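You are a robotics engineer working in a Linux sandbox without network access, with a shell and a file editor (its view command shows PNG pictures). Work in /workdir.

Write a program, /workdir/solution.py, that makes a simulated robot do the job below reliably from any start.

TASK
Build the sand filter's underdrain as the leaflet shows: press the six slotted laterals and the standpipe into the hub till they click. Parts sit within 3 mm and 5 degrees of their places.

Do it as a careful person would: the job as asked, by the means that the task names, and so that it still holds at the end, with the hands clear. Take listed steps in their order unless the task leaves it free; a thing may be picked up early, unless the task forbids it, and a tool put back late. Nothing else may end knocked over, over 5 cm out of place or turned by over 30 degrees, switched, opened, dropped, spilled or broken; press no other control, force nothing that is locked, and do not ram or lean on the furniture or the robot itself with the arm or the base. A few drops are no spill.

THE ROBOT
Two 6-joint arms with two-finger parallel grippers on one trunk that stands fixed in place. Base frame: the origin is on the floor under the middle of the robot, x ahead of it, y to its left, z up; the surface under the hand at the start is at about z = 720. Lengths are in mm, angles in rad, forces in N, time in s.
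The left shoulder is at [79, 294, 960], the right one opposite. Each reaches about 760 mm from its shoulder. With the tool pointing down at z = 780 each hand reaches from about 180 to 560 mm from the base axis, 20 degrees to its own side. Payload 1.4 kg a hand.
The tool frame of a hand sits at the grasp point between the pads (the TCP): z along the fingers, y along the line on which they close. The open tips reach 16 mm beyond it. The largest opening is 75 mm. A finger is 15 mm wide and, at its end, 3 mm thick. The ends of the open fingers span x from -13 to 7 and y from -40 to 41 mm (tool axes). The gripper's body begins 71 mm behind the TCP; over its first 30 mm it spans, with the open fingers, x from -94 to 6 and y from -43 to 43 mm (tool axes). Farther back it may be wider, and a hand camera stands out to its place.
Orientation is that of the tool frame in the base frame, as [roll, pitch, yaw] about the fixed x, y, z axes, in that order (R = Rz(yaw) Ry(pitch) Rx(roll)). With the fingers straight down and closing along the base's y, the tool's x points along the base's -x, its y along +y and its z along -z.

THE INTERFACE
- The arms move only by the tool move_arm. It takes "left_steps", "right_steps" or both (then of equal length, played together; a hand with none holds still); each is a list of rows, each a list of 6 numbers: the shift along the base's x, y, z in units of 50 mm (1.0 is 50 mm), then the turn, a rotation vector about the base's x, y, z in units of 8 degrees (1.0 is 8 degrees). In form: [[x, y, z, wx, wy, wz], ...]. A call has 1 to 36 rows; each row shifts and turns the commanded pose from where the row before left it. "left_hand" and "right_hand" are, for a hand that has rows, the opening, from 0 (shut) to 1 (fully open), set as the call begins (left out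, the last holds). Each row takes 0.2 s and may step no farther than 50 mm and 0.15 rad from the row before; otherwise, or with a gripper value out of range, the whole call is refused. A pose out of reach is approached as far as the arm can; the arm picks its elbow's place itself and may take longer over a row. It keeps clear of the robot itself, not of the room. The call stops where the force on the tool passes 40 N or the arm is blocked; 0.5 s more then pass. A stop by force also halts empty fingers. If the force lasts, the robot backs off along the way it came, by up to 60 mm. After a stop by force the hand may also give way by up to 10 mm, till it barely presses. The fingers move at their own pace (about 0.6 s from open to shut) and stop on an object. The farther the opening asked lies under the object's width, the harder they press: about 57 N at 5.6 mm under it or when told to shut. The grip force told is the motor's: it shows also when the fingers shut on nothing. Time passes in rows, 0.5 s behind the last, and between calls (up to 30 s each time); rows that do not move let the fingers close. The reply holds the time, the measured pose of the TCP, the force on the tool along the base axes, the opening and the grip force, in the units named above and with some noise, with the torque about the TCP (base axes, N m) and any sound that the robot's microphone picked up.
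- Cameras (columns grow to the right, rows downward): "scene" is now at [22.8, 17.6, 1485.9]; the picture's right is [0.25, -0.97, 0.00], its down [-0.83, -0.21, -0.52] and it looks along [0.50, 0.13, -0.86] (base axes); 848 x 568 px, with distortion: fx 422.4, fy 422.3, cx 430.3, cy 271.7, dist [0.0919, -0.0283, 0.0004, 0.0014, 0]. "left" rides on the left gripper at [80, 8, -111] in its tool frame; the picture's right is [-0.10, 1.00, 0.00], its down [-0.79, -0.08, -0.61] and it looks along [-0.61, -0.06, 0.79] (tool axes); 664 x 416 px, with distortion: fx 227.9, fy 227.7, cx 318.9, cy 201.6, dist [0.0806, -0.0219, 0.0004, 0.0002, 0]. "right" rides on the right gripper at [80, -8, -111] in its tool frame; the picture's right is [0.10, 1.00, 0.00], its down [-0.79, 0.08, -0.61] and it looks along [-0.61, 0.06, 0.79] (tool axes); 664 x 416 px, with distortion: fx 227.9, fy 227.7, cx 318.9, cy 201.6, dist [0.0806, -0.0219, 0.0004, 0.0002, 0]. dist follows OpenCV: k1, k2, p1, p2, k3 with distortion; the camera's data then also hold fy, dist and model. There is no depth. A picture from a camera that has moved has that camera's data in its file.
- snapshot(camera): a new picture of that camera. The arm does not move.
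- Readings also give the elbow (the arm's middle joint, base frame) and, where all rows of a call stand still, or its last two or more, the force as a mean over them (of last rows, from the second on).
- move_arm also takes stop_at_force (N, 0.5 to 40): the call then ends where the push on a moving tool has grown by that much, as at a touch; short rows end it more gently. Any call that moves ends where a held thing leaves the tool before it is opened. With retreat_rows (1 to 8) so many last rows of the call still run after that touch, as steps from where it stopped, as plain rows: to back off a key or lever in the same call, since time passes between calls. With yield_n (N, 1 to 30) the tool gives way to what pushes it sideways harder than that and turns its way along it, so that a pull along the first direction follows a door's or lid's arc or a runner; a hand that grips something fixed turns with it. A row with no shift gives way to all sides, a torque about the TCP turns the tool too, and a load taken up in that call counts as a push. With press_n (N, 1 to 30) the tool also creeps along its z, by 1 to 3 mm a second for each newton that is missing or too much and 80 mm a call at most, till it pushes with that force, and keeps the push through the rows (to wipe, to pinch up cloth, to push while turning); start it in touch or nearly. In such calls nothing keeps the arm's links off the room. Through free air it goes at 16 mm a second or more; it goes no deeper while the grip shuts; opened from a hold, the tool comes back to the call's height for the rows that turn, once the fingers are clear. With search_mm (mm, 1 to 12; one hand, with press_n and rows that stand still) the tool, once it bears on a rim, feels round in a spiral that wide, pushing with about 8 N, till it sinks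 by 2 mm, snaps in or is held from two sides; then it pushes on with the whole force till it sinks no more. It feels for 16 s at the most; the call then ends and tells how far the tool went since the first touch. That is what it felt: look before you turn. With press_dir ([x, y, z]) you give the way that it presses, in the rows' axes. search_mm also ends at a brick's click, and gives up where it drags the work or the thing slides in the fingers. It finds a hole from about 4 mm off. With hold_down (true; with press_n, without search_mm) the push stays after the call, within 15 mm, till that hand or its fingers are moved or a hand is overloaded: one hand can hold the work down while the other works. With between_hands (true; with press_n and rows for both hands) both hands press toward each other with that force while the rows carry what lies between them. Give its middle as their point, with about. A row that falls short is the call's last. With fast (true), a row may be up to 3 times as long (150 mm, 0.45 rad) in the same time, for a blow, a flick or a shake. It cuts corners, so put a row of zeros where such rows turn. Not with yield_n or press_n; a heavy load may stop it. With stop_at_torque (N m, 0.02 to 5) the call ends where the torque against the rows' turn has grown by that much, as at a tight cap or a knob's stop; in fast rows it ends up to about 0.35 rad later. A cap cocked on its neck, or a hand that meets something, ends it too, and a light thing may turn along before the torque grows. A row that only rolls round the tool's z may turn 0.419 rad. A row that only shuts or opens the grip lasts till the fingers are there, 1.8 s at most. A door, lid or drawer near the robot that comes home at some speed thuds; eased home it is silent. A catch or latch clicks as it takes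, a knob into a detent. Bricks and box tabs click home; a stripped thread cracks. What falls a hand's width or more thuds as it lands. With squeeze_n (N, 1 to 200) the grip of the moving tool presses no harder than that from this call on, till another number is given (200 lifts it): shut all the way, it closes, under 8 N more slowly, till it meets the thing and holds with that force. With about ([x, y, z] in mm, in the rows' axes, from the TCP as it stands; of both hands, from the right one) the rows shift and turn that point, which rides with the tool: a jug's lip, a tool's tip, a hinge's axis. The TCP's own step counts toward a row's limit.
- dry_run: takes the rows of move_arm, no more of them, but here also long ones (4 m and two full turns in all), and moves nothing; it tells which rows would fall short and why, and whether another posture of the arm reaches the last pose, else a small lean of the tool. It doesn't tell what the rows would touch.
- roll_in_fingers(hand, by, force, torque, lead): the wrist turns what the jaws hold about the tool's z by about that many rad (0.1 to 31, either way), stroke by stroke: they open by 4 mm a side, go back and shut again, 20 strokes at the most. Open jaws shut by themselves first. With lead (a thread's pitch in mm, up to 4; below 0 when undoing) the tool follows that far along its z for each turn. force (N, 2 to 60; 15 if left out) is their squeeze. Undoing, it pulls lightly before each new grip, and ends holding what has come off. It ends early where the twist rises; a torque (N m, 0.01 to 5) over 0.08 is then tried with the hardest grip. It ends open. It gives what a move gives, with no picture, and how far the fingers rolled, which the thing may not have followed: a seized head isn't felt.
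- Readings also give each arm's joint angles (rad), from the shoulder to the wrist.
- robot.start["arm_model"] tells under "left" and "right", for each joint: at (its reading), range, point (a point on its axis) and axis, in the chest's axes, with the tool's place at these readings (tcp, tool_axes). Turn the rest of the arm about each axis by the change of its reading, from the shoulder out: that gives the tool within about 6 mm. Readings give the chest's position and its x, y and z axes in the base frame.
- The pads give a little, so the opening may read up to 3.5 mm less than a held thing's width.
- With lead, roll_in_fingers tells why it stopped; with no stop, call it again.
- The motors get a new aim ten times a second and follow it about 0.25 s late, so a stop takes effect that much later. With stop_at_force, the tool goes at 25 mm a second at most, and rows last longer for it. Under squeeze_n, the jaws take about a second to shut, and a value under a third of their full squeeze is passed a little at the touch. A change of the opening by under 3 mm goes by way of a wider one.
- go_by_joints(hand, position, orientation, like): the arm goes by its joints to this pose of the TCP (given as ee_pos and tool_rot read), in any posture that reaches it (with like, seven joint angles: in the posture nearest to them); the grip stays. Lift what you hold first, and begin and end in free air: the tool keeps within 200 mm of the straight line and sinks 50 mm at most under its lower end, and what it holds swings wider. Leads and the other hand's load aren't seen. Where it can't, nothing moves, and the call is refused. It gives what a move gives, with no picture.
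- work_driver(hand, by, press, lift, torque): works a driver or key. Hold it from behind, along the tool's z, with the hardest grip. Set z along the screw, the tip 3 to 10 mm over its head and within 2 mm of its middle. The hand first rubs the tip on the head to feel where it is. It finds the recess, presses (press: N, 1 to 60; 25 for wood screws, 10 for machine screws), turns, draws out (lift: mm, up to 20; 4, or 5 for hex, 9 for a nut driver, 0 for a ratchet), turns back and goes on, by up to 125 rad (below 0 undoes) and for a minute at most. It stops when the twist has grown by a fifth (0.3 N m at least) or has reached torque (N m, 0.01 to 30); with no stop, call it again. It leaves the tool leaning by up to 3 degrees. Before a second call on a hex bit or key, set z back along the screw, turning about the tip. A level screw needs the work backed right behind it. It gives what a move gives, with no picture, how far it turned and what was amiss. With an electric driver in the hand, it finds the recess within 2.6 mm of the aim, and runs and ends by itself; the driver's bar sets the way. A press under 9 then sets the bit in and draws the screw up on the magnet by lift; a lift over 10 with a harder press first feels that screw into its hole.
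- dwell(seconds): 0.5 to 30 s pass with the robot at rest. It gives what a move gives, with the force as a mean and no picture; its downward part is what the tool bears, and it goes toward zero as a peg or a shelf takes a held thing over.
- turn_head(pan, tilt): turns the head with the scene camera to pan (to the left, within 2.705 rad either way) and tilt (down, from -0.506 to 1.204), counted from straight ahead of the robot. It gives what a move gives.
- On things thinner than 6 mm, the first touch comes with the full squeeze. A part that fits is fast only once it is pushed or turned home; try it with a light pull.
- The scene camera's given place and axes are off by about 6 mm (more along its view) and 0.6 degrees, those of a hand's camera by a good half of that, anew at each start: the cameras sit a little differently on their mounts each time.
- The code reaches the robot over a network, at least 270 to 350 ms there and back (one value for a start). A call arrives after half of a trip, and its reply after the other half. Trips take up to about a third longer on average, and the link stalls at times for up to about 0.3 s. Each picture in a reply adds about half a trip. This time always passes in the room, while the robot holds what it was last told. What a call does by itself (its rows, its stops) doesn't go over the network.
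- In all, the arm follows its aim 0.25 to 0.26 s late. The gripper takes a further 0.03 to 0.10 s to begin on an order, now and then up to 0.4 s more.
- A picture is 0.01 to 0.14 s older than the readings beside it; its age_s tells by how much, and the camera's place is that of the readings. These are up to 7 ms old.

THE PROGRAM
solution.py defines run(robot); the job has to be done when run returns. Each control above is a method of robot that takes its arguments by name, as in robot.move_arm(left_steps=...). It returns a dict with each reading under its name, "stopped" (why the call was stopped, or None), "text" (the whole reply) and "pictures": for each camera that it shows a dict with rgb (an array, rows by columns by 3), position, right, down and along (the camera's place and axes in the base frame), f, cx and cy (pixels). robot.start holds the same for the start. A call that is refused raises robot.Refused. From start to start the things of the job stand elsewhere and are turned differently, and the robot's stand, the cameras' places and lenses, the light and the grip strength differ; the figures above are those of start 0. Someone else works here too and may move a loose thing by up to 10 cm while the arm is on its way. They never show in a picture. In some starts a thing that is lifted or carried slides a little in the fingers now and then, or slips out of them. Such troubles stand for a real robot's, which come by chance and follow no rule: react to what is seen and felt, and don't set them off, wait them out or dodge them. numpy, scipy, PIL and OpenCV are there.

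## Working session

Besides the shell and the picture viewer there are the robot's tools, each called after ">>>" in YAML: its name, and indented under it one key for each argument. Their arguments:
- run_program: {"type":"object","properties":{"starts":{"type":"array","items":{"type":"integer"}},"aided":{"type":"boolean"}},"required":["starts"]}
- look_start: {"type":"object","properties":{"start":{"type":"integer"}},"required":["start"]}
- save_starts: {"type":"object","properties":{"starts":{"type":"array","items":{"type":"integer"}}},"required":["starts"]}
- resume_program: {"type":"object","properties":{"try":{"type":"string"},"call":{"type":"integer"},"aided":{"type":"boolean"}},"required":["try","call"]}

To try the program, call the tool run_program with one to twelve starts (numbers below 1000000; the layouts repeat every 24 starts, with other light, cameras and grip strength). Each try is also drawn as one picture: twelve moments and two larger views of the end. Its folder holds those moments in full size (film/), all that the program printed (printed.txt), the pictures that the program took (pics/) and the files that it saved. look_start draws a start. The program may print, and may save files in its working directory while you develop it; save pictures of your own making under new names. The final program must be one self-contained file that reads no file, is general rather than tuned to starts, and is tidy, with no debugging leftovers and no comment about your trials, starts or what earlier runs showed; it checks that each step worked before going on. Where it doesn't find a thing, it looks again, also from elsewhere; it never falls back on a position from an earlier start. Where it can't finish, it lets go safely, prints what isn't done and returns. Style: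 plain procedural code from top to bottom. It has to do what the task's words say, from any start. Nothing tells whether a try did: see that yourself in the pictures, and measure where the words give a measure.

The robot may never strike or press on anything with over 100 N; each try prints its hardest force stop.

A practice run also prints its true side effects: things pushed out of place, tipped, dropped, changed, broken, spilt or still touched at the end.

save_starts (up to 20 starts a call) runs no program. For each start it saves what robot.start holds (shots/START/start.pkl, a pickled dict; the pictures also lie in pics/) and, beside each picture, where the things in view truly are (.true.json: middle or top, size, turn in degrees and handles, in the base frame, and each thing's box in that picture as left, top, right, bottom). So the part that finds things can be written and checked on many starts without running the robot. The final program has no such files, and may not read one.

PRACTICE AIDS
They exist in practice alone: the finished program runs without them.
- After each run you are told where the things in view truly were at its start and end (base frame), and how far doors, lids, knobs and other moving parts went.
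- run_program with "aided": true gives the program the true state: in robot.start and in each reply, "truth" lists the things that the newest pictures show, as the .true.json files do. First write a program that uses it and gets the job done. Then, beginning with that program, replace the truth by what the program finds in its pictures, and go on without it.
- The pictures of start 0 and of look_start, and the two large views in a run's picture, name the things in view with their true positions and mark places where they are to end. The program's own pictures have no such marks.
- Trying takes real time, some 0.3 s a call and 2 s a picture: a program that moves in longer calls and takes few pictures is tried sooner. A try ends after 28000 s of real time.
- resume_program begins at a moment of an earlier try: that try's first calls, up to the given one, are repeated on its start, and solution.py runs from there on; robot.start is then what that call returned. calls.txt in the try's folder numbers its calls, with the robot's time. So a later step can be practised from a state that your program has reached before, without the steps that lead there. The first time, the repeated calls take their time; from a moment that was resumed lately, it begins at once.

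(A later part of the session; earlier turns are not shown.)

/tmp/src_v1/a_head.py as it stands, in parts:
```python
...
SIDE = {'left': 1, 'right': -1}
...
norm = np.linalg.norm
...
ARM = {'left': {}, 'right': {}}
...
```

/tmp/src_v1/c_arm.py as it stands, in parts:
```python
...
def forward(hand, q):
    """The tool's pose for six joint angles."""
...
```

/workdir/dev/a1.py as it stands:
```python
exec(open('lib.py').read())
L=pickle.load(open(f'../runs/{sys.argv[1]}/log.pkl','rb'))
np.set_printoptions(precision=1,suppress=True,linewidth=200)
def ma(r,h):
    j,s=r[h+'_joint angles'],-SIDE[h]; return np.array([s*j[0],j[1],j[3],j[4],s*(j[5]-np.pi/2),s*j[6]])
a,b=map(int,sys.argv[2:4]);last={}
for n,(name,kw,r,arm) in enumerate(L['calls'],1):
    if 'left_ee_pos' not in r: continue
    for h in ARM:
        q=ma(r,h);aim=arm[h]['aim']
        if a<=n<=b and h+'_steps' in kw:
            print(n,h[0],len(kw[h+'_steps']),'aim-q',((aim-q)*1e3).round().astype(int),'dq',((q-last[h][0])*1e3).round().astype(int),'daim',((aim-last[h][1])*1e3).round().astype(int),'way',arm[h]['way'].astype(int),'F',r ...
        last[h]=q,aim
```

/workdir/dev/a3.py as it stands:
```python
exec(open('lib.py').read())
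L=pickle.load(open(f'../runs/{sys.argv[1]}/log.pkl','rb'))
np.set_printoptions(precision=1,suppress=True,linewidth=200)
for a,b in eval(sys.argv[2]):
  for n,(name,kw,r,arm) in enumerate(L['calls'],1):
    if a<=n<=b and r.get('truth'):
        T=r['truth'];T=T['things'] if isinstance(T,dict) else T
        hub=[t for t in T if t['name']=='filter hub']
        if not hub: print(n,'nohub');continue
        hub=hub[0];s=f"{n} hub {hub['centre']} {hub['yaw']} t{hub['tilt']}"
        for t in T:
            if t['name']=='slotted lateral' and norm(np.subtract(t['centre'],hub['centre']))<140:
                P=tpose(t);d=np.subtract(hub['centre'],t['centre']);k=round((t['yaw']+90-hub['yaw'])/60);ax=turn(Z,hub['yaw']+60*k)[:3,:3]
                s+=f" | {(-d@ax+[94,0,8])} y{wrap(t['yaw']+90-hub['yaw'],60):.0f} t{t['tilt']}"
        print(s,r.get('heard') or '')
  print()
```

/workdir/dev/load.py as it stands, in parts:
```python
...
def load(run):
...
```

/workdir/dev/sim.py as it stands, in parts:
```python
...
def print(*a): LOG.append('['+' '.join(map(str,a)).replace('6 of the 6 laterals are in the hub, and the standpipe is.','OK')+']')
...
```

```bash
cd /workdir; cut -c1-170 runs/016_start1/printed.txt | sed -n '28,46p'; cd dev; python a3.py 016_start1 "[(88,99),(114,121)]" | cut -c1-150; cd ..;  grep -B22 -A1 "pressed" runs/016_start6/printed.txt | cut -c1-170 | sed -n '8,48p' | grep -v "^\[.*\]      l"; cd dev; python a3.py 016_start6 "[(108,113),(142,147)]"| cut -c1-150
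```

```text
[ 69   182]   opening 23.8
[ 72   191]   sight hub q0.65 moved [-2.3  1.4 -1.7] err [-4.3 -5.8 -1.7] yaw -0.3 ttilt 0
[ 75   198]   sight hub q0.60 moved [ 1.3 -0.9 -2. ] err [-0.7 -8.1 -2. ] yaw -0.9 ttilt 0
[ 78   204]   grip left q0.80 [-1.3 -0.2 -1.3  0.   0.2 -0.2] err [-3.8 -5.  -1.5] yaw -0.2 ttilt 89
[ 83   212]   creep left [-1.2  2.1 -0.5]
[ 86   216]   grip right q0.66 [ 0.4  0.2  1.2  0.  -0.2 -0.2] err [-4.1 -9.7 -0.4] yaw -0.9 ttilt 90
[ 91   224]   creep right [1.6 0.  0.7]
[ 91   224] press l [-26.1  -1.   -1.3  -0.3   0.2   0. ] F[-1.9 -3.6  1.9] r [-25.1  -1.9   0.7  -0.2  -0.   -0.2] F[-1.9  4.7  1. ]
[ 92   225]      l [-19.4   0.1   1.1  -0.2  -0.   -0.1] F[-3.5 -2.5  1.1] r [-18.1  -3.1   1.3  -0.4  -0.1  -0.3] F[-0.7  2.1  1.8]
[ 93   227]      l [-14.4  -3.2  -0.9  -0.6   0.2   0. ] F[-4.3 -4.3  2.3] r [-14.7  -1.2  -0.1  -0.1   0.3  -0.1] F[-1.6  3.3  1.8]
[ 94   228]      l [-6.9 -1.4  1.7 -0.  -0.2 -0.3] F[-2.4 -3.3  0.7] r [-9.4  1.3 -0.9  0.2  0.3  0.2] F[-1.6  4.2  3.8]
[ 95   228]    heard snap
[ 95   230]      l [-5.2  0.1  0.9 -0.  -0.3 -0. ] F[-7.2 -5.2  2.1] r [-6.9  1.6 -0.6  0.3  0.1 -0. ] F[-4.4  2.7  2.5]
[ 96   231]      l [-4.6 -0.   1.1 -0.4  0.   0. ] F[-10.4  -5.5   2.9] r [-5.5  0.5  0.1  0.3 -0.  -0.3] F[-6.2  4.9  4. ]
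[ 97   233]      l [-3.9  1.1  1.8 -0.1 -0.1  0. ] F[-11.8  -4.8   3.3] r [-4.4  0.7  0.3  0.3 -0.2 -0.3] F[-10.1   4.    5. ]
[ 98   234]      l [-2.9  0.5  1.1 -0.1  0.1  0. ] F[-14.7  -5.1   3.2] r [-2.8  1.1  0.3  0.5 -0.1 -0.4] F[-11.6   6.1   5.4]
[ 99   236]   pressed True 1 depth 13.1
[100   238]   draw_back 14 -> 27.3
[101   239]   draw_back 14 -> 26.4
88 hub [445.0, -74.0, 749.0] -26.0 t0 | [-26.3   0.4   0. ] y0 t89 | [-41.1   3.4   1. ] y-1 t90 
89 hub [445.0, -74.0, 749.0] -26.0 t0 | [-25.3   0.3   0. ] y0 t89 | [-35.3   0.    1. ] y0 t89 
90 hub [445.0, -74.0, 749.0] -26.0 t0 | [-25.3   0.3   0. ] y0 t89 | [-31.4  -1.3   0. ] y-1 t89 
91 hub [445.0, -74.0, 749.0] -26.0 t0 | [-25.3   0.3   0. ] y0 t89 | [-25.5  -3.7   0. ] y-1 t89 
92 hub [445.0, -74.0, 749.0] -26.0 t0 | [-19.2   0.9   1. ] y0 t90 | [-17.6  -4.2   0. ] y-1 t90 
93 hub [445.0, -73.0, 749.0] -26.0 t0 | [-13.4  -1.5   0. ] y0 t89 | [-16.4  -2.3   0. ] y-1 t89 
94 hub [445.0, -69.0, 749.0] -25.0 t0 | [-2.2  1.4  1. ] y-1 t90 | [-14.3   1.4  -1. ] y-1 t89 
95 hub [445.0, -68.0, 749.0] -26.0 t0 | [-0.3 -0.4  1. ] y0 t90 | [-14.3  -0.4  -1. ] y-1 t89 snap
96 hub [446.0, -68.0, 749.0] -26.0 t1 | [-0.3 -0.4  1. ] y0 t89 | [-14.2   0.6  -1. ] y-1 t89 
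97 hub [446.0, -68.0, 749.0] -26.0 t1 | [-0.3 -0.4  1. ] y0 t89 | [-13.2   0.5  -1. ] y-1 t89 
98 hub [446.0, -68.0, 749.0] -26.0 t0 | [-0.3 -0.4  1. ] y0 t89 | [-13.2   0.5   0. ] y-1 t89 
99 hub [446.0, -68.0, 749.0] -26.0 t0 | [-0.3 -0.4  1. ] y0 t90 | [-13.2   0.5   0. ] y-1 t89 

114 hub [447.0, -73.0, 749.0] -26.0 t0 | [-0.3 -1.4  1. ] y0 t90 | [-22.3  -0.9   0. ] y0 t90 
115 hub [447.0, -73.0, 749.0] -25.0 t0 | [-0.3  0.2  1. ] y-1 t90 | [-15.5  -0.5  -1. ] y0 t90 
116 hub [447.0, -73.0, 749.0] -25.0 t0 | [-0.3  0.2  1. ] y0 t90 | [-14.5  -0.5  -1. ] y-1 t89 
117 hub [447.0, -72.0, 749.0] -25.0 t0 | [-0.3  1.2  0. ] y0 t90 | [-14.5  -0.5  -1. ] y-1 t89 
118 hub [448.0, -71.0, 749.0] -25.0 t0 | [-0.3  0.2  0. ] y0 t90 | [-14.4   0.4  -1. ] y-1 t89 
119 hub [449.0, -70.0, 749.0] -25.0 t0 | [-0.4 -0.8  0. ] y0 t90 | [-13.4   0.4  -1. ] y-1 t89 
120 hub [449.0, -69.0, 749.0] -25.0 t0 | [-0.3  0.2  0. ] y0 t90 | [-13.4   0.4  -1. ] y-1 t89 
121 hub [449.0, -69.0, 749.0] -25.0 t0 | [-0.3  0.2  0. ] y0 t90 | [-12.3   1.3  -1. ] y-1 t90 

[ 89   232]   opening 23.8
[ 92   240]   sight hub q0.65 moved [-0.6  0.5  0. ] err [ 4.2 -2.5  0. ] yaw 1.2 ttilt 0
[ 95   247]   sight hub q0.64 moved [ 2.6 -0.6  0.8] err [ 7.5 -3.6  0.8] yaw -0.6 ttilt 0
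[ 98   252]   grip left q0.79 [-0.6  0.8 -0.2 -0.  -0.  -0.2] err [ 2.8 -1.4  0.6] yaw 0.2 ttilt 90
[104   261]   creep left [ 2.2 -1.3  1.5]
[107   266]   grip right q0.68 [-0.8  0.6 -0.9 -0.   0.3  0.6] err [ 3.2 -5.2  0. ] yaw -0.1 ttilt 89
[111   272]   creep right [-0.1  0.3  1.1]
[111   272] press l [-23.    3.4   1.4   0.5   0.1   0.2] F[-2.  -4.4  3.5] r [-24.7  -0.2   1.   -0.1   0.1  -0.3] F[-3.7  6.   1.8]
[119   283]   pressed 0 0 depth 30.9
[120   285]   draw_back 14 -> 28.5
[122   289]   draw_back 30 -> 28.1
[123   291]   draw_back 30 -> 27.2
[123   291]   back_out ['left', 'right'] q0.67
[126   296]   sight hub q0.69 moved [-0.1 -0.3 -0.2] err [ 3.8 -3.3 -0.2] yaw 1.2 ttilt 0
[129   302]   sight hub q0.59 moved [ 4.3 -4.2  2. ] err [ 8.1 -7.2  2. ] yaw -1.1 ttilt 0
[132   307]   grip left q0.77 [ -0.5  -0.1 -10.5  -0.   -0.5   0.1] err [ 2.7 -2.   0.2] yaw 0.3 ttilt 90
[137   315]   creep left [-0.7  0.7 -1.4]
[140   320]   grip right q0.72 [-0.1 -0.   0.  -0.   0.  -0.1] err [ 2.7 -4.7  0.5] yaw -0.2 ttilt 90
[144   326]   creep right [ 1.4 -0.8  1.1]
[144   326] press l [-25.1  -0.1  -0.9  -0.3   0.1   0.2] F[-0.7  0.7 -3.3] r [-25.8  -1.7   1.   -0.1   0.   -0.2] F[-3.2  6.2  1.5]
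[149   331]    heard snap
[152   337]   pressed True 1 depth 13.9
[153   339]   draw_back 14 -> 25.4
[154   340]   draw_back 14 -> 23.9
[156   344]   draw_back 30 -> 27.5
[157   347]   back_out ['right'] q0.67
[160   352]   sight hub q0.60 moved [ 4.2 -0.5  0.6] err [ 6.1 -3.5  0.6] yaw -1.1 ttilt 0
108 hub [497.0, 63.0, 749.0] -31.0 t0 | [-24.1   2.9  -7. ] y1 t90 | [-43.9  -4.4   5. ] y0 t90 
109 hub [497.0, 63.0, 749.0] -31.0 t0 | [-24.1   2.9  -7. ] y1 t90 | [-33.9  -5.2   7. ] y0 t90 
110 hub [497.0, 63.0, 749.0] -31.0 t0 | [-24.1   2.9  -7. ] y1 t90 | [-31.   -2.2   2. ] y0 t90 
111 hub [497.0, 63.0, 749.0] -31.0 t0 | [-24.1   2.9  -7. ] y1 t90 | [-23.9  -4.1   3. ] y-1 t90 
112 hub [497.0, 63.0, 749.0] -31.0 t0 | [-24.1   2.9  -7. ] y1 t90 | [-17.9  -4.    2. ] y-1 t90 
113 hub [497.0, 63.0, 749.0] -30.0 t0 | [-16.   3.  -7.] y0 t90 | [-16.  -2.   2.] y-2 t89 

142 hub [498.0, 63.0, 749.0] -30.0 t0 | [-24.  -2.   0.] y1 t90 | [-39.  -8.   9.] y-1 t90 
143 hub [498.0, 63.0, 749.0] -30.0 t0 | [-24.  -2.   0.] y1 t90 | [-33.  -0.   1.] y-1 t90 
144 hub [498.0, 63.0, 749.0] -30.0 t0 | [-24.  -1.   1.] y1 t90 | [-28.  -5.   5.] y-1 t90 
145 hub [498.0, 63.0, 749.0] -30.0 t0 | [-18.  -2.   1.] y1 t90 | [-20.  -3.   4.] y-1 t90 
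146 hub [498.0, 63.0, 749.0] -29.0 t0 | [-13.   -0.1   1. ] y0 t90 | [-16.1  -2.1   3. ] y-2 t90 
147 hub [498.0, 68.0, 750.0] -29.0 t1 | [-1.  -0.3  1. ] y0 t89 | [-16.1  -2.1   3. ] y-2 t90 
```

```bash
cd /workdir; sed -n 1,25p runs/016_start2/printed.txt | cut -c1-150;  grep -n -B9 -m1 "does not get" runs/016_start5/printed.txt | cut -c1-150; grep -n -B6 -m1 "does not get" runs/016_start7/printed.txt | cut -c1-150;  grep -B18 "pressed True 1 depth 10" runs/016_start7/printed.txt | cut -c1-170 | head -14; cd dev;  python a3.py 016_start7 "[(290,297),(314,319)]"| cut -c1-250
```

```text
[  4    14] survey 5.6s () False 8 hub [418.5  37.6 720. ] h12 p0.0 err [-1.5  3.6  0. ] yaw -0.3 ttilt 0
[  4    14] calibrate left
[  7    28]   sight hub q0.66 moved [  6.7  -0.1 -16.3] err [  5.2   3.5 -16.3] yaw 0.1 ttilt 0
[ 11    38]   sight hub q0.64 moved [-0.1 -4.   1.8] err [-1.6 -0.4  1.8] yaw -0.3 ttilt 0
[ 14    47]   sight hub q0.64 moved [-6.3  2.9 -0.1] err [-5.8  8.4 -0.1] yaw -0.0 ttilt 0
[ 18    58]   sight hub q0.65 moved [-8.7  3.1 -3.3] err [-8.2  8.7 -3.3] yaw 0.2 ttilt 0
[ 21    65]   sight hub q0.64 moved [-5.  -0.7  0.6] err [-4.5  4.8  0.6] yaw 0.3 ttilt 0
[ 24    71]   sight hub q0.64 moved [-1.1 -4.6 -1.6] err [-0.6  1.  -1.6] yaw 0.0 ttilt 0
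Trouble: the sightings of the hub from the left hand do not agree
[ 26    79] survey 5.3s () False 8 hub [416.   35.3 720. ] h14 p0.0 err [-2.   3.3  0. ] yaw -0.4 ttilt 0
[ 26    79] calibrate left
[ 29    93]   sight hub q0.66 moved [  6.5   0.  -16.4] err [  4.5   3.4 -16.4] yaw 0.1 ttilt 0
[ 32   102]   sight hub q0.62 moved [ 2.5 -5.2  2.4] err [ 0.5 -1.9  2.4] yaw -0.4 ttilt 0
Trouble: the sightings of the hub from the left hand do not agree
[ 44   139] survey 4.1s () False 8 hub [381.8  21.1 720. ] h29 p0.0 err [-2.2  4.1  0. ] yaw -0.8 ttilt 0
[ 44   139] calibrate left
[ 47   153]   sight hub q0.65 moved [  6.4   0.3 -17. ] err [  4.1   4.4 -17. ] yaw -0.2 ttilt 0
[ 51   163]   sight hub q0.63 moved [0.4 4.  1.5] err [-1.8  8.1  1.5] yaw -0.9 ttilt 0
[ 54   173]   sight hub q0.65 moved [-7.5  2.  -0.7] err [-9.8  6.  -0.7] yaw 0.3 ttilt 0
[ 58   185]   sight hub q0.64 moved [-4.8  0.8  0.2] err [-7.1  4.8  0.2] yaw 0.1 ttilt 0
[ 61   193]   sight hub q0.66 moved [ 0.6 -2.7  1.6] err [-1.7  1.4  1.6] yaw -0.5 ttilt 0
[ 64   199]   sight hub q0.66 moved [ 1.2 -0.7 -2.1] err [-1.   3.4 -2.1] yaw 0.2 ttilt 0
[ 64   199]   errors [ -3.2   5.9  -1.1 -68.7 -15.1  -1.9 -20.6   7.1   3.9   0.9  -0.5  -8.2  -6.5   0.5  -0.3]
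[ 66   207] survey 4.9s () False 8 hub [381.7  21.1 720. ] h29 p0.0 err [-2.3  4.1  0. ] yaw -0.8 ttilt 0
[ 66   207] pick left hub [381.7  21.1 720. ] h29 p0.0 spin 0 grip [ 0.  0. 56.]
51-[120   289]   pressed True 2 depth 3.4
52-[121   291]   draw_back 14 -> 2.2
53-[129   314] survey 5.1s (1, 4) False 6 hub [398.3  99.4 720. ] h30 p0.0 err [2.3 1.4 0. ] yaw -0.2 ttilt 0
54-[129   314] pick left hub [398.3  99.4 720. ] h30 p0.0 spin 0 grip [ 0.  0. 56.]
55-[132   329]   sight hub q0.67 moved [-0.5 -1.6  0.9] err [ 1.8 -0.2  0.9] yaw -0.2 ttilt 0
56-[135   333]   sight hub q0.63 moved [-0.5  0.3 -0.4] err [1.2 0.1 0.5] yaw -0.2 ttilt 0
57-[139   340]   creep left [-0.9 -0.7 -0.4]
58-[140   342]   opening 46.4
59-[140   342] put_down left [400.  40. 776.] h150 p-15.0
60:Trouble: the left hand does not get to its place
54-[127   300]   opening 23.7
55-[130   305]   sight hub q0.57 moved [-1.1 -1.4 -0.5] err [-2.6  3.4 -0.5] yaw 0.2 ttilt 0
56-[133   315]   sight hub q0.65 moved [-3.3 -4.1  1.2] err [-4.8  0.6  1.2] yaw 1.7 ttilt 0
57-[136   320]   grip left q0.68 [-0.8 -0.4  1.9  0.   0.2 -0.1] err [-4.9  5.6  3.4] yaw 0.3 ttilt 89
58-[141   327]   creep left [ 2.  -0.4 -0.2]
59-[144   333]   grip right q0.69 [ 0.8  0.8 -1.3 -0.   0.1 -0.3] err [-1.4  3.  -0.2] yaw 0.6 ttilt 89
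60:Trouble: the right hand does not get to its place
[262   584]   sight lateral q0.77 moved [-6.  -1.4 -1.6] err [-3.   1.9 -1.6] yaw 0.7 ttilt 90
[265   588]   sight lateral q0.78 moved [-0.3  0.3 -0.2] err [-3.3  2.2 -1.8] yaw 0.6 ttilt 90
[269   594]   creep right [-1.3  0.5 -0.4]
[270   596]   opening 23.7
[273   603]   sight hub q0.54 moved [6.5 6.4 4.4] err [ 2.6 10.3  4.4] yaw 1.2 ttilt 0
[276   611]   sight hub q0.62 moved [ 1.9 -2.7  0.4] err [-2.   1.3  0.4] yaw 0.7 ttilt 0
[279   616]   grip left q0.70 [-1.  -0.3 -0.7  0.   0.2 -0.1] err [-3.4  6.6  1.9] yaw -0.1 ttilt 89
[284   624]   creep left [0.3 0.7 0.5]
[287   628]   grip right q0.70 [ 1.   1.  -0.6 -0.   0.2 -0.5] err [-2.8  2.4 -0.2] yaw 0.5 ttilt 90
[291   634]   creep right [-0.4 -0.4  0.9]
[291   634] press l [-24.8   0.6   0.5   0.1  -0.1  -0.2] F[-2.8 -3.4  1.1] r [-25.4   0.6   0.7   0.1   0.2   0.2] F[-2.5  4.6  0.7]
[292   636]      l [-19.5   1.9   1.7   0.2  -0.2  -0.1] F[-2.  -3.8  0.4] r [-18.7   3.3  -2.1   0.8   0.4  -0.1] F[-2.5  4.5  1.2]
[293   637]      l [-11.8   1.9   0.3   0.3   0.3   0.5] F[-2.1 -3.3  1.4] r [-13.    1.4  -0.3   0.1   0.3   0. ] F[-2.8  3.3  1.8]
[294   639]      l [-9.1  0.8 -0.9  0.3  0.3  0.1] F[-2.9 -4.3  1.7] r [-6.8  0.7 -0.2 -0.2 -0.1  0.4] F[-4.1  4.8  1.8]
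290 hub [401.0, 36.0, 749.0] 149.0 t0 | [-29.1   3.9   4. ] y1 t90 | [-0.  -0.5  0. ] y0 t90 | [-0.2 -0.6  0. ] y0 t90 | [-0.2 -0.6  0. ] y0 t90 | [-0.5 -1.4  0. ] y0 t90 | [-33.   -3.2   0. ] y0 t90 
291 hub [401.0, 36.0, 749.0] 149.0 t0 | [-29.1   4.9   4. ] y1 t90 | [-0.  -0.5  0. ] y0 t90 | [-0.2 -0.6  0. ] y0 t90 | [-0.2 -0.6  0. ] y0 t90 | [-0.5 -1.4  0. ] y0 t90 | [-27.   -2.1   1. ] y0 t90 
292 hub [401.0, 36.0, 749.0] 149.0 t0 | [-24.1   4.9   5. ] y1 t90 | [-0.  -0.5  0. ] y0 t90 | [-0.2 -0.6  0. ] y0 t90 | [-0.2 -0.6  0. ] y0 t90 | [-0.5 -1.4  0. ] y0 t90 | [-21.   1.  -1.] y0 t90 
293 hub [401.0, 36.0, 749.0] 149.0 t0 | [-16.1   5.1   4. ] y1 t89 | [-0.  -0.5  0. ] y0 t90 | [-0.2 -0.6  0. ] y0 t90 | [-0.2 -0.6  0. ] y0 t90 | [-0.  -0.5  0. ] y0 t90 | [-15.   -0.9   1. ] y0 t90 
294 hub [402.0, 34.0, 749.0] 150.0 t0 | [-16.   5.   2.] y0 t89 | [-1.  -0.6  0. ] y0 t90 | [-0.5 -0.3  0. ] y0 t90 | [0.4 0.2 0. ] y0 t90 | [ 0.4 -0.2  0. ] y0 t90 | [-7. -0.  0.] y0 t90 
295 hub [402.0, 29.0, 749.0] 150.0 t0 | [-16.   6.   3.] y0 t89 | [-0.   1.2  0. ] y0 t90 | [-0.1  1.1  0. ] y0 t90 | [0.4 0.2 0. ] y0 t90 | [-0.5  0.3  0. ] y0 t90 | [0. 1. 0.] y0 t90 snap
296 hub [403.0, 30.0, 749.0] 150.0 t1 | [-16.   5.   3.] y1 t89 | [-0.5  0.3  1. ] y0 t89 | [-1.   0.6  1. ] y0 t90 | [-0.1  1.1  0. ] y0 t90 | [-0.   1.2 -1. ] y0 t91 | [-1.  1.  1.] y0 t90 
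297 hub [403.0, 30.0, 750.0] 149.0 t1 | [-16.1   3.1   2. ] y2 t89 | [-0.9  0.   1. ] y0 t89 | [-0.2 -0.6  0. ] y0 t90 | [-0.2 -0.6 -1. ] y0 t90 | [-0.  -0.5 -2. ] y0 t91 | [-0.   0.4  0. ] y0 t90 

314 hub [405.0, 32.0, 750.0] 149.0 t1 | [-29.1   1.9   1. ] y1 t90 | [-0.9  0.   0. ] y0 t90 | [-1.  -1.1 -1. ] y0 t90 | [-0.2 -0.6  0. ] y0 t90 | [-0.  -0.5 -1. ] y0 t90 | [-0.   0.4  1. ] y0 t89 
315 hub [405.0, 32.0, 750.0] 149.0 t1 | [-22.  -0.   0.] y1 t90 | [-0.9  0.   0. ] y0 t90 | [-1.  -1.1 -1. ] y0 t90 | [-0.2 -0.6  0. ] y0 t90 | [-0.  -0.5 -1. ] y0 t90 | [-0.   0.4  1. ] y0 t89 
316 hub [405.0, 32.0, 750.0] 149.0 t1 | [-16.1   7.1   3. ] y1 t90 | [-0.9  0.   0. ] y0 t90 | [-1.  -1.1 -1. ] y0 t90 | [-0.2 -0.6  0. ] y0 t90 | [-0.  -0.5 -1. ] y0 t90 | [-0.   0.4  1. ] y0 t89 
317 hub [405.0, 32.0, 750.0] 149.0 t1 | [-16.1   7.1   2. ] y1 t90 | [-0.9  0.   0. ] y0 t90 | [-1.  -1.1 -1. ] y0 t90 | [-0.2 -0.6  0. ] y0 t90 | [-0.  -0.5 -1. ] y0 t90 | [-0.   0.4  1. ] y0 t89 
318 hub [405.0, 32.0, 750.0] 149.0 t1 | [-16.1   7.1   2. ] y1 t89 | [-0.9  0.   0. ] y0 t90 | [-0.2 -0.6 -1. ] y0 t90 | [-0.2 -0.6  0. ] y0 t90 | [-0.  -0.5 -1. ] y0 t90 | [-0.   0.4  1. ] y0 t89 
319 hub [404.0, 32.0, 750.0] 149.0 t1 | [-16.2   8.1   2. ] y1 t89 | [-0.  -0.5  0. ] y0 t90 | [-0.2 -0.6 -1. ] y0 t90 | [-0.2 -0.6  0. ] y0 t90 | [-0.9  0.  -1. ] y0 t90 | [-0.  -0.6  1. ] y0 t89 
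```

```bash
cd /workdir/dev; python a1.py 016_start5 141 149 | cut -c1-170; echo; python a1.py 016_start7 142 150| cut -c1-170; echo;  python a1.py 016_start6 138 146 | grep " r "| cut -c1-170; echo; python a1.py 016_start3 54 60| cut -c1-170; python a1.py 016_start7 314 317 | grep " l "| cut -c1-170
```

```text
141 l 19 aim-q [ -8   8  10 -23  10  14] dq [-117   71 -176    7  194  921] daim [-130   59 -184    5  201  926] way [-1  1  1 -1  1  1] F [0.1, 0.8, 1.3] 
142 l 3 aim-q [ -8  13  14 -33  11   8] dq [  0   4   0 -12  -2   6] daim [  0   9   5 -22  -2   0] way [-1  1  1 -1  1  1] F [-1.3, 0.7, 3.0] 
143 l 3 aim-q [ -7  26  21 -59   9 -15] dq [ 0  2  2 -6  0 -2] daim [  0  14   9 -32  -2 -25] way [-1  1  1 -1  1 -1] F [-1.5, 1.4, 6.7] 
144 l 3 aim-q [  -5   47   32 -102   12  -17] dq [-2  1  0 -5 -7 -4] daim [  0  22  11 -48  -4  -6] way [-1  1  1 -1  1 -1] F [-2.8, 1.0, 11.7] 
145 l 3 aim-q [  -3   66   43 -142   16  -17] dq [ 0  2  0 -3  0 -1] daim [  2  21  11 -43   3  -2] way [-1  1  1 -1  1 -1] F [-3.4, 2.7, 17.4] 
146 l 19 aim-q [  4 -48  17   4 -14 -19] dq [ 124 -101  150   94 -189 -917] daim [ 131 -215  124  240 -219 -918] way [ 1 -1  1  1 -1 -1] F [3.9, -4.2, -3.7] 
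147 l 3 aim-q [  3  22  25 -39 -14 -18] dq [ 0  5  3 -9  0 -3] daim [ -2  75  11 -53   1  -3] way [ 1  1  1 -1 -1 -1] F [0.8, -1.0, 6.6] 
148 l 3 aim-q [ -1  39  37 -97 -12 -21] dq [ 0  2  6 -7  0  0] daim [ -4  20  18 -65   2  -3] way [ 1  1  1 -1 -1 -1] F [-0.2, 0.4, 14.2] 
149 l 3 aim-q [  -3   57   48 -148  -10  -22] dq [-2  0  1 -7 -1 -2] daim [ -4  18  12 -58   2  -3] way [ 1  1  1 -1 -1 -1] F [-1.6, -0.3, 18.9] 

142 r 18 aim-q [ -7   5  51 -32 -10  -9] dq [ -87  600 -926  365   -6 -102] daim [-100  587 -869  328   -1 -101] way [-1  1  1 -1 -1 -1] F [-0.5, 0.4, 2.2] 
143 r 1 aim-q [ -7   5  51 -32 -10  -9] dq [0 0 0 0 0 0] daim [0 0 0 0 0 0] way [-1  1  1 -1 -1 -1] F [-1.5, -1.0, 1.4] 
145 r 3 aim-q [  8 -37  72 -45 -10  11] dq [14  0 14 -7  0 13] daim [ 30 -42  34 -21   0  33] way [ 1 -1  1 -1 -1  1] F [1.8, 1.5, -0.1] 
146 r 3 aim-q [ 10 -58  74 -49  -8  13] dq [ 14 -10  47 -28  -1  12] daim [ 16 -31  49 -31   1  14] way [ 1 -1  1 -1 -1  1] F [9.5, 4.0, -1.1] 
147 r 3 aim-q [  9 -56  39 -33  -6  13] dq [ 16 -33  61 -35   0  14] daim [ 14 -32  26 -19   2  15] way [ 1 -1  1 -1 -1  1] F [9.9, 5.5, -2.9] 
148 r 3 aim-q [  6 -58  54 -23  -4  15] dq [ 14  -6 -82  -7   0  12] daim [ 11  -8 -67   2   2  13] way [ 1 -1 -1 -1 -1  1] F [8.3, 4.5, -1.9] 
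149 r 3 aim-q [  5 -55  58 -23  -2  12] dq [-2 -5 21 44  0  4] daim [-3 -2 26 44  2  1] way [ 1 -1  1  1 -1  1] F [0.2, -0.1, -1.3] 
150 l 18 aim-q [  3  15  11 -16 -14 -18] dq [ 551  -14  -64   24 -207 -453] daim [ 562  -13  -45   17 -214 -456] way [ 1  1  1 -1 -1 -1] F [1.0, -0.2, 3.0] 

138 r 14 aim-q [-12 -42  20 -19 -20 -16] dq [ -45 -283  813 -513   -5  -27] daim [ -60 -354  852 -541   -6  -55] way [-1 -1  1 -1 -1 -1] F [6.2, 2.5, -1.8] 
139 r 1 aim-q [-12 -38  16 -17 -20 -16] dq [ 0 -4  4 -2  0  0] daim [0 0 0 0 0 0] way [-1 -1  1 -1 -1 -1] F [6.5, 3.1, -2.2] 
141 r 3 aim-q [  2  19 -30  -5 -20  13] dq [ 20   4   0 -12   0  11] daim [ 34  61 -46   0   1  40] way [ 1  1 -1 -1 -1  1] F [-5.3, -2.4, 0.7] 
142 r 3 aim-q [  5  28 -20  13 -18  14] dq [  6   3 -41  11   0  17] daim [  9  12 -31  29   2  17] way [ 1  1 -1  1 -1  1] F [-7.2, -3.3, 0.9] 
143 r 3 aim-q [  2  25 -23  10 -15  13] dq [17 20 -3  5  0 13] daim [15 17 -7  2  3 13] way [ 1  1 -1  1 -1  1] F [-6.3, -4.0, 1.1] 
144 r 3 aim-q [  5  25 -18   6   9  12] dq [  7   5 -26   2   7  14] daim [  9   5 -21  -2  31  12] way [ 1  1 -1  1  1  1] F [-6.3, -3.1, 1.4] 
145 r 3 aim-q [  4  27 -21   8   9  12] dq [ 16   8 -11  -2   2  12] daim [ 16  10 -14   0   1  12] way [ 1  1 -1  1  1  1] F [-7.3, -3.5, 1.2] 
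146 r 3 aim-q [  6  30 -26  12   3  11] dq [  9   7 -15   2   7  14] daim [ 11  11 -20   6   2  12] way [ 1  1 -1  1  1  1] F [-8.2, -4.1, 1.6] 

54 l 3 aim-q [ -7  34 -21  -5  -7 -17] dq [ -3  28   5 -10   0  -3] daim [ -3  20  -4 -14   1  -4] way [-1  1  1 -1 -1 -1] F [-7.1, 4.1, 0.2] 
55 l 3 aim-q [ -6  33 -14 -17  -7 -16] dq [ -4  14 -14  -6   2  -5] daim [ -3  12  -8 -18   2  -4] way [-1  1 -1 -1 -1 -1] F [-5.8, 4.0, 1.1] 
56 l 3 aim-q [ -7  24  -8 -26  -5 -15] dq [  0  28 -14 -15   0  -4] daim [ -1  20  -8 -24   2  -3] way [-1  1 -1 -1 -1 -1] F [-8.4, 5.0, 0.4] 
57 l 3 aim-q [ -9  24  -9 -24  -2 -13] dq [ -2  14  -3 -23   0  -5] daim [ -4  14  -3 -21   3  -3] way [-1  1 -1 -1 -1 -1] F [-9.1, 5.6, 2.1] 
58 l 3 aim-q [ -4  36 -21  -2  14  -9] dq [-10  12   0 -30   2  -5] daim [ -5  24 -12  -8  19  -1] way [-1  1 -1 -1  1 -1] F [-7.7, 3.9, 1.3] 
59 l 3 aim-q [  6  27 -19  20  17  -8] dq [  9  20 -14  14   1   2] daim [ 19  12 -12  35   3   4] way [ 1  1 -1  1  1 -1] F [-9.3, 5.0, 1.0] 
60 l 5 aim-q [ 5 17  0  2 13 -8] dq [  1  10 -19  18   4   0] daim [0 0 0 0 0 0] way [ 1  1 -1  1  1 -1] F [-10.2, 5.0, 0.2] 
314 l 3 aim-q [ -7  18  12 -13  16 -13] dq [-16   3   1 -10   0 -17] daim [-16   2  -1 -11  -2 -15] way [-1  1  1 -1  1 -1] F [0.7, 1.6, 2.4] 
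315 l 3 aim-q [ -7  18 -22 -11 -12 -14] dq [-19   2  -1  -9  -5 -18] daim [-19   3 -35  -7 -33 -19] way [-1  1 -1 -1 -1 -1] F [-5.0, 1.6, 1.4] 
316 l 3 aim-q [-11  16 -12 -14 -11 -19] dq [-12   7 -25   0  -5 -14] daim [-16   4 -14  -2  -4 -19] way [-1  1 -1 -1 -1 -1] F [-4.2, 1.5, 1.2] 
317 l 3 aim-q [-23  13  -5 -28  20 -16] dq [ -7   0  -2   0  -9 -17] daim [-19  -2   5 -15  22 -14] way [-1  1 -1 -1 -1 -1] F [-5.0, 4.6, 2.2] 
```

```bash
cd /workdir/dev; cat > a6.py <<'EOF'
exec(open('lib.py').read())
np.set_printoptions(precision=1,suppress=True,linewidth=200)
def ma(r,h):
    j,s=r[h+'_joint angles'],-SIDE[h]; return np.array([s*j[0],j[1],j[3],j[4],s*(j[5]-np.pi/2),s*j[6]])
rows=[]
for run in sorted(glob.glob('../runs/01[456]*')):
  L=pickle.load(open(run+'/log.pkl','rb'));last={}
  for n,(name,kw,r,arm) in enumerate(L['calls'],1):
    if 'left_ee_pos' not in r: continue
    for h in ARM:
        q=ma(r,h);aim=arm[h]['aim']
        if h+'_steps' in kw and len(kw[h+'_steps'])>6 and h in last and norm(r[h+'_wrist_force'])<14:
            rows.append((run[-10:],h,n,q,aim-q,arm[h]['way'],forward(h,q)[:3,3]-r[h+'_ee_pos']))
        last[h]=q
pickle.dump(rows,open('/tmp/rows.pkl','wb'))
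Q=np.array([r[3] for r in rows]);D=np.array([r[4] for r in rows])*1e3;Wy=np.array([r[5] for r in rows]);print(len(Q),'fk err',np.array([r[6] for r in rows]).std(0),np.array([r[6] for r in rows]).mean(0))
for j in (1,2,3):
  for w in (1,-1):
    print('joint',j,'way',w,end=': ')
    for lo,hi in ((.4,.7),(.7,1),(1,1.3),(1.3,1.6),(1.6,2),(2,2.4),(2.4,3)):
        m=(Wy[:,j]==w)&(Q[:,2]>=lo)&(Q[:,2]<hi)
        print(f"{D[m,j].mean():5.0f}±{D[m,j].std():2.0f}({m.sum():3d})" if m.sum() else ' '*13,end=' ')
    print()
for run in sorted({r[0] for r in rows}):
  for h in ARM:
    m=np.array([r[0]==run and r[1]==h for r in rows])
    print(run,h[0],' '.join(f"j{j} {np.median(D[m&(Wy[:,j]==1),j]):3.0f}/{np.median(D[m&(Wy[:,j]==-1),j]):3.0f}" for j in range(6)))
EOF
python a6.py 2>&1 | grep -v -i warn; python a3.py 016_start5 "[(139,146)]"
```

```text
475 fk err [0.3 0.3 0.3] [-0. -0.  0.]
joint 1 way 1:    29±14( 13)    10±83( 33)    25± 7( 35)    23±20( 46)    20± 8( 66)    17± 7( 35)    14± 0(  3) 
joint 1 way -1:   -34± 4(  5)   -24±18(  7)   -70±125( 14)   -35± 5( 32)   -28± 7(146)   -25± 6( 29)   -21± 5(  8) 
joint 2 way 1:    33±27(  5)    87±265( 11)    60±188( 15)    52±132( 34)    14±12(147)    14± 5( 60)    15± 5( 11) 
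joint 2 way -1:   -23±13( 13)   -20± 9( 29)   -22±10( 34)   -22± 7( 44)   -17± 9( 65)   -12± 5(  4)               
joint 3 way 1:    18±12( 12)    12± 5( 25)    11±19( 28)    12± 5( 31)    13± 5(124)    10± 5( 15)    11± 3(  3) 
joint 3 way -1:   -23±19(  6)   -77±263( 15)   -40±131( 21)   -57±227( 47)   -17± 9( 88)   -19±10( 49)   -20± 7(  8) 
014_start0 l j0   2/ -9 j1  25/-29 j2  11/-26 j3  16/-10 j4  15/-15 j5   9/-16
014_start0 r j0   5/ -8 j1  19/-27 j2  14/-26 j3  14/-13 j4  14/-15 j5  12/-18
015_start0 l j0   6/ -5 j1  21/-28 j2  13/-16 j3  11/-15 j4  18/-14 j5  16/-14
015_start0 r j0   7/ -8 j1  22/-28 j2  14/-19 j3  10/-16 j4  14/-18 j5  12/-18
016_start1 l j0   7/ -8 j1  24/-30 j2  14/-16 j3   6/-17 j4  14/-17 j5  15/-13
016_start1 r j0   6/ -6 j1  22/-25 j2   9/-18 j3  17/-10 j4  14/-17 j5  14/ -9
016_start2 l j0   6/ -7 j1  19/-32 j2  13/-19 j3  11/-14 j4  17/-15 j5  12/-14
016_start2 r j0   8/ -5 j1  23/-28 j2  14/-22 j3  12/-19 j4  17/-18 j5  12/-15
016_start3 l j0   7/ -7 j1  18/-31 j2  10/-23 j3  20/-13 j4  14/-15 j5  15/-14
016_start3 r j0   7/ -8 j1  27/-31 j2  13/-17 j3  11/-11 j4  21/-15 j5   8/-11
016_start5 l j0   7/ -7 j1  13/-26 j2  16/-12 j3  10/-21 j4  14/-14 j5  14/-16
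016_start5 r j0   9/ -8 j1  24/-28 j2  12/-27 j3  17/-12 j4  13/-16 j5  13/-15
016_start6 l j0   8/ -6 j1  23/-30 j2  13/-20 j3  14/-13 j4  17/-11 j5  15/-16
016_start6 r j0   6/ -8 j1  23/-31 j2  13/-17 j3  10/-18 j4  12/-19 j5  15/-16
016_start7 l j0   6/ -7 j1  19/-27 j2  14/-17 j3   9/-16 j4  21/-14 j5  13/-16
016_start7 r j0   9/ -6 j1  20/-28 j2  18/-12 j3   8/-22 j4  14/-13 j5  13/-10
139 hub [396.0, 98.0, 749.0] 30.0 t0 | [-1. -0.  0.] y0 t90 | [ 0. -0.  0.] y0 t90 
140 hub [396.0, 98.0, 749.0] 30.0 t0 | [0. 1. 0.] y0 t90 | [ 0. -0.  0.] y0 t90 
141 hub [394.0, 43.0, 750.0] -27.0 t1 | [-0.6 -0.6 -2. ] y0 t91 | [-0.   0.3  1. ] y0 t89 
142 hub [396.0, 42.0, 749.0] -27.0 t1 | [-0.9  0.8  0. ] y0 t91 | [-0.6 -0.6  1. ] y0 t90 
143 hub [397.0, 41.0, 749.0] -27.0 t0 | [-0.   0.3  0. ] y0 t90 | [-0.   0.3  1. ] y0 t90 
144 hub [398.0, 41.0, 749.0] -27.0 t0 | [-0.   0.3  0. ] y0 t90 | [-1.4 -0.   0. ] y0 t90 
145 hub [398.0, 41.0, 749.0] -27.0 t0 | [-0.   0.3  0. ] y0 t90 | [-1.4 -0.   0. ] y0 t90 
146 hub [393.0, 103.0, 750.0] 33.0 t1 | [-0.1 -0.1  0. ] y0 t89 | [-0.1  0.9 -1. ] y0 t91 
```

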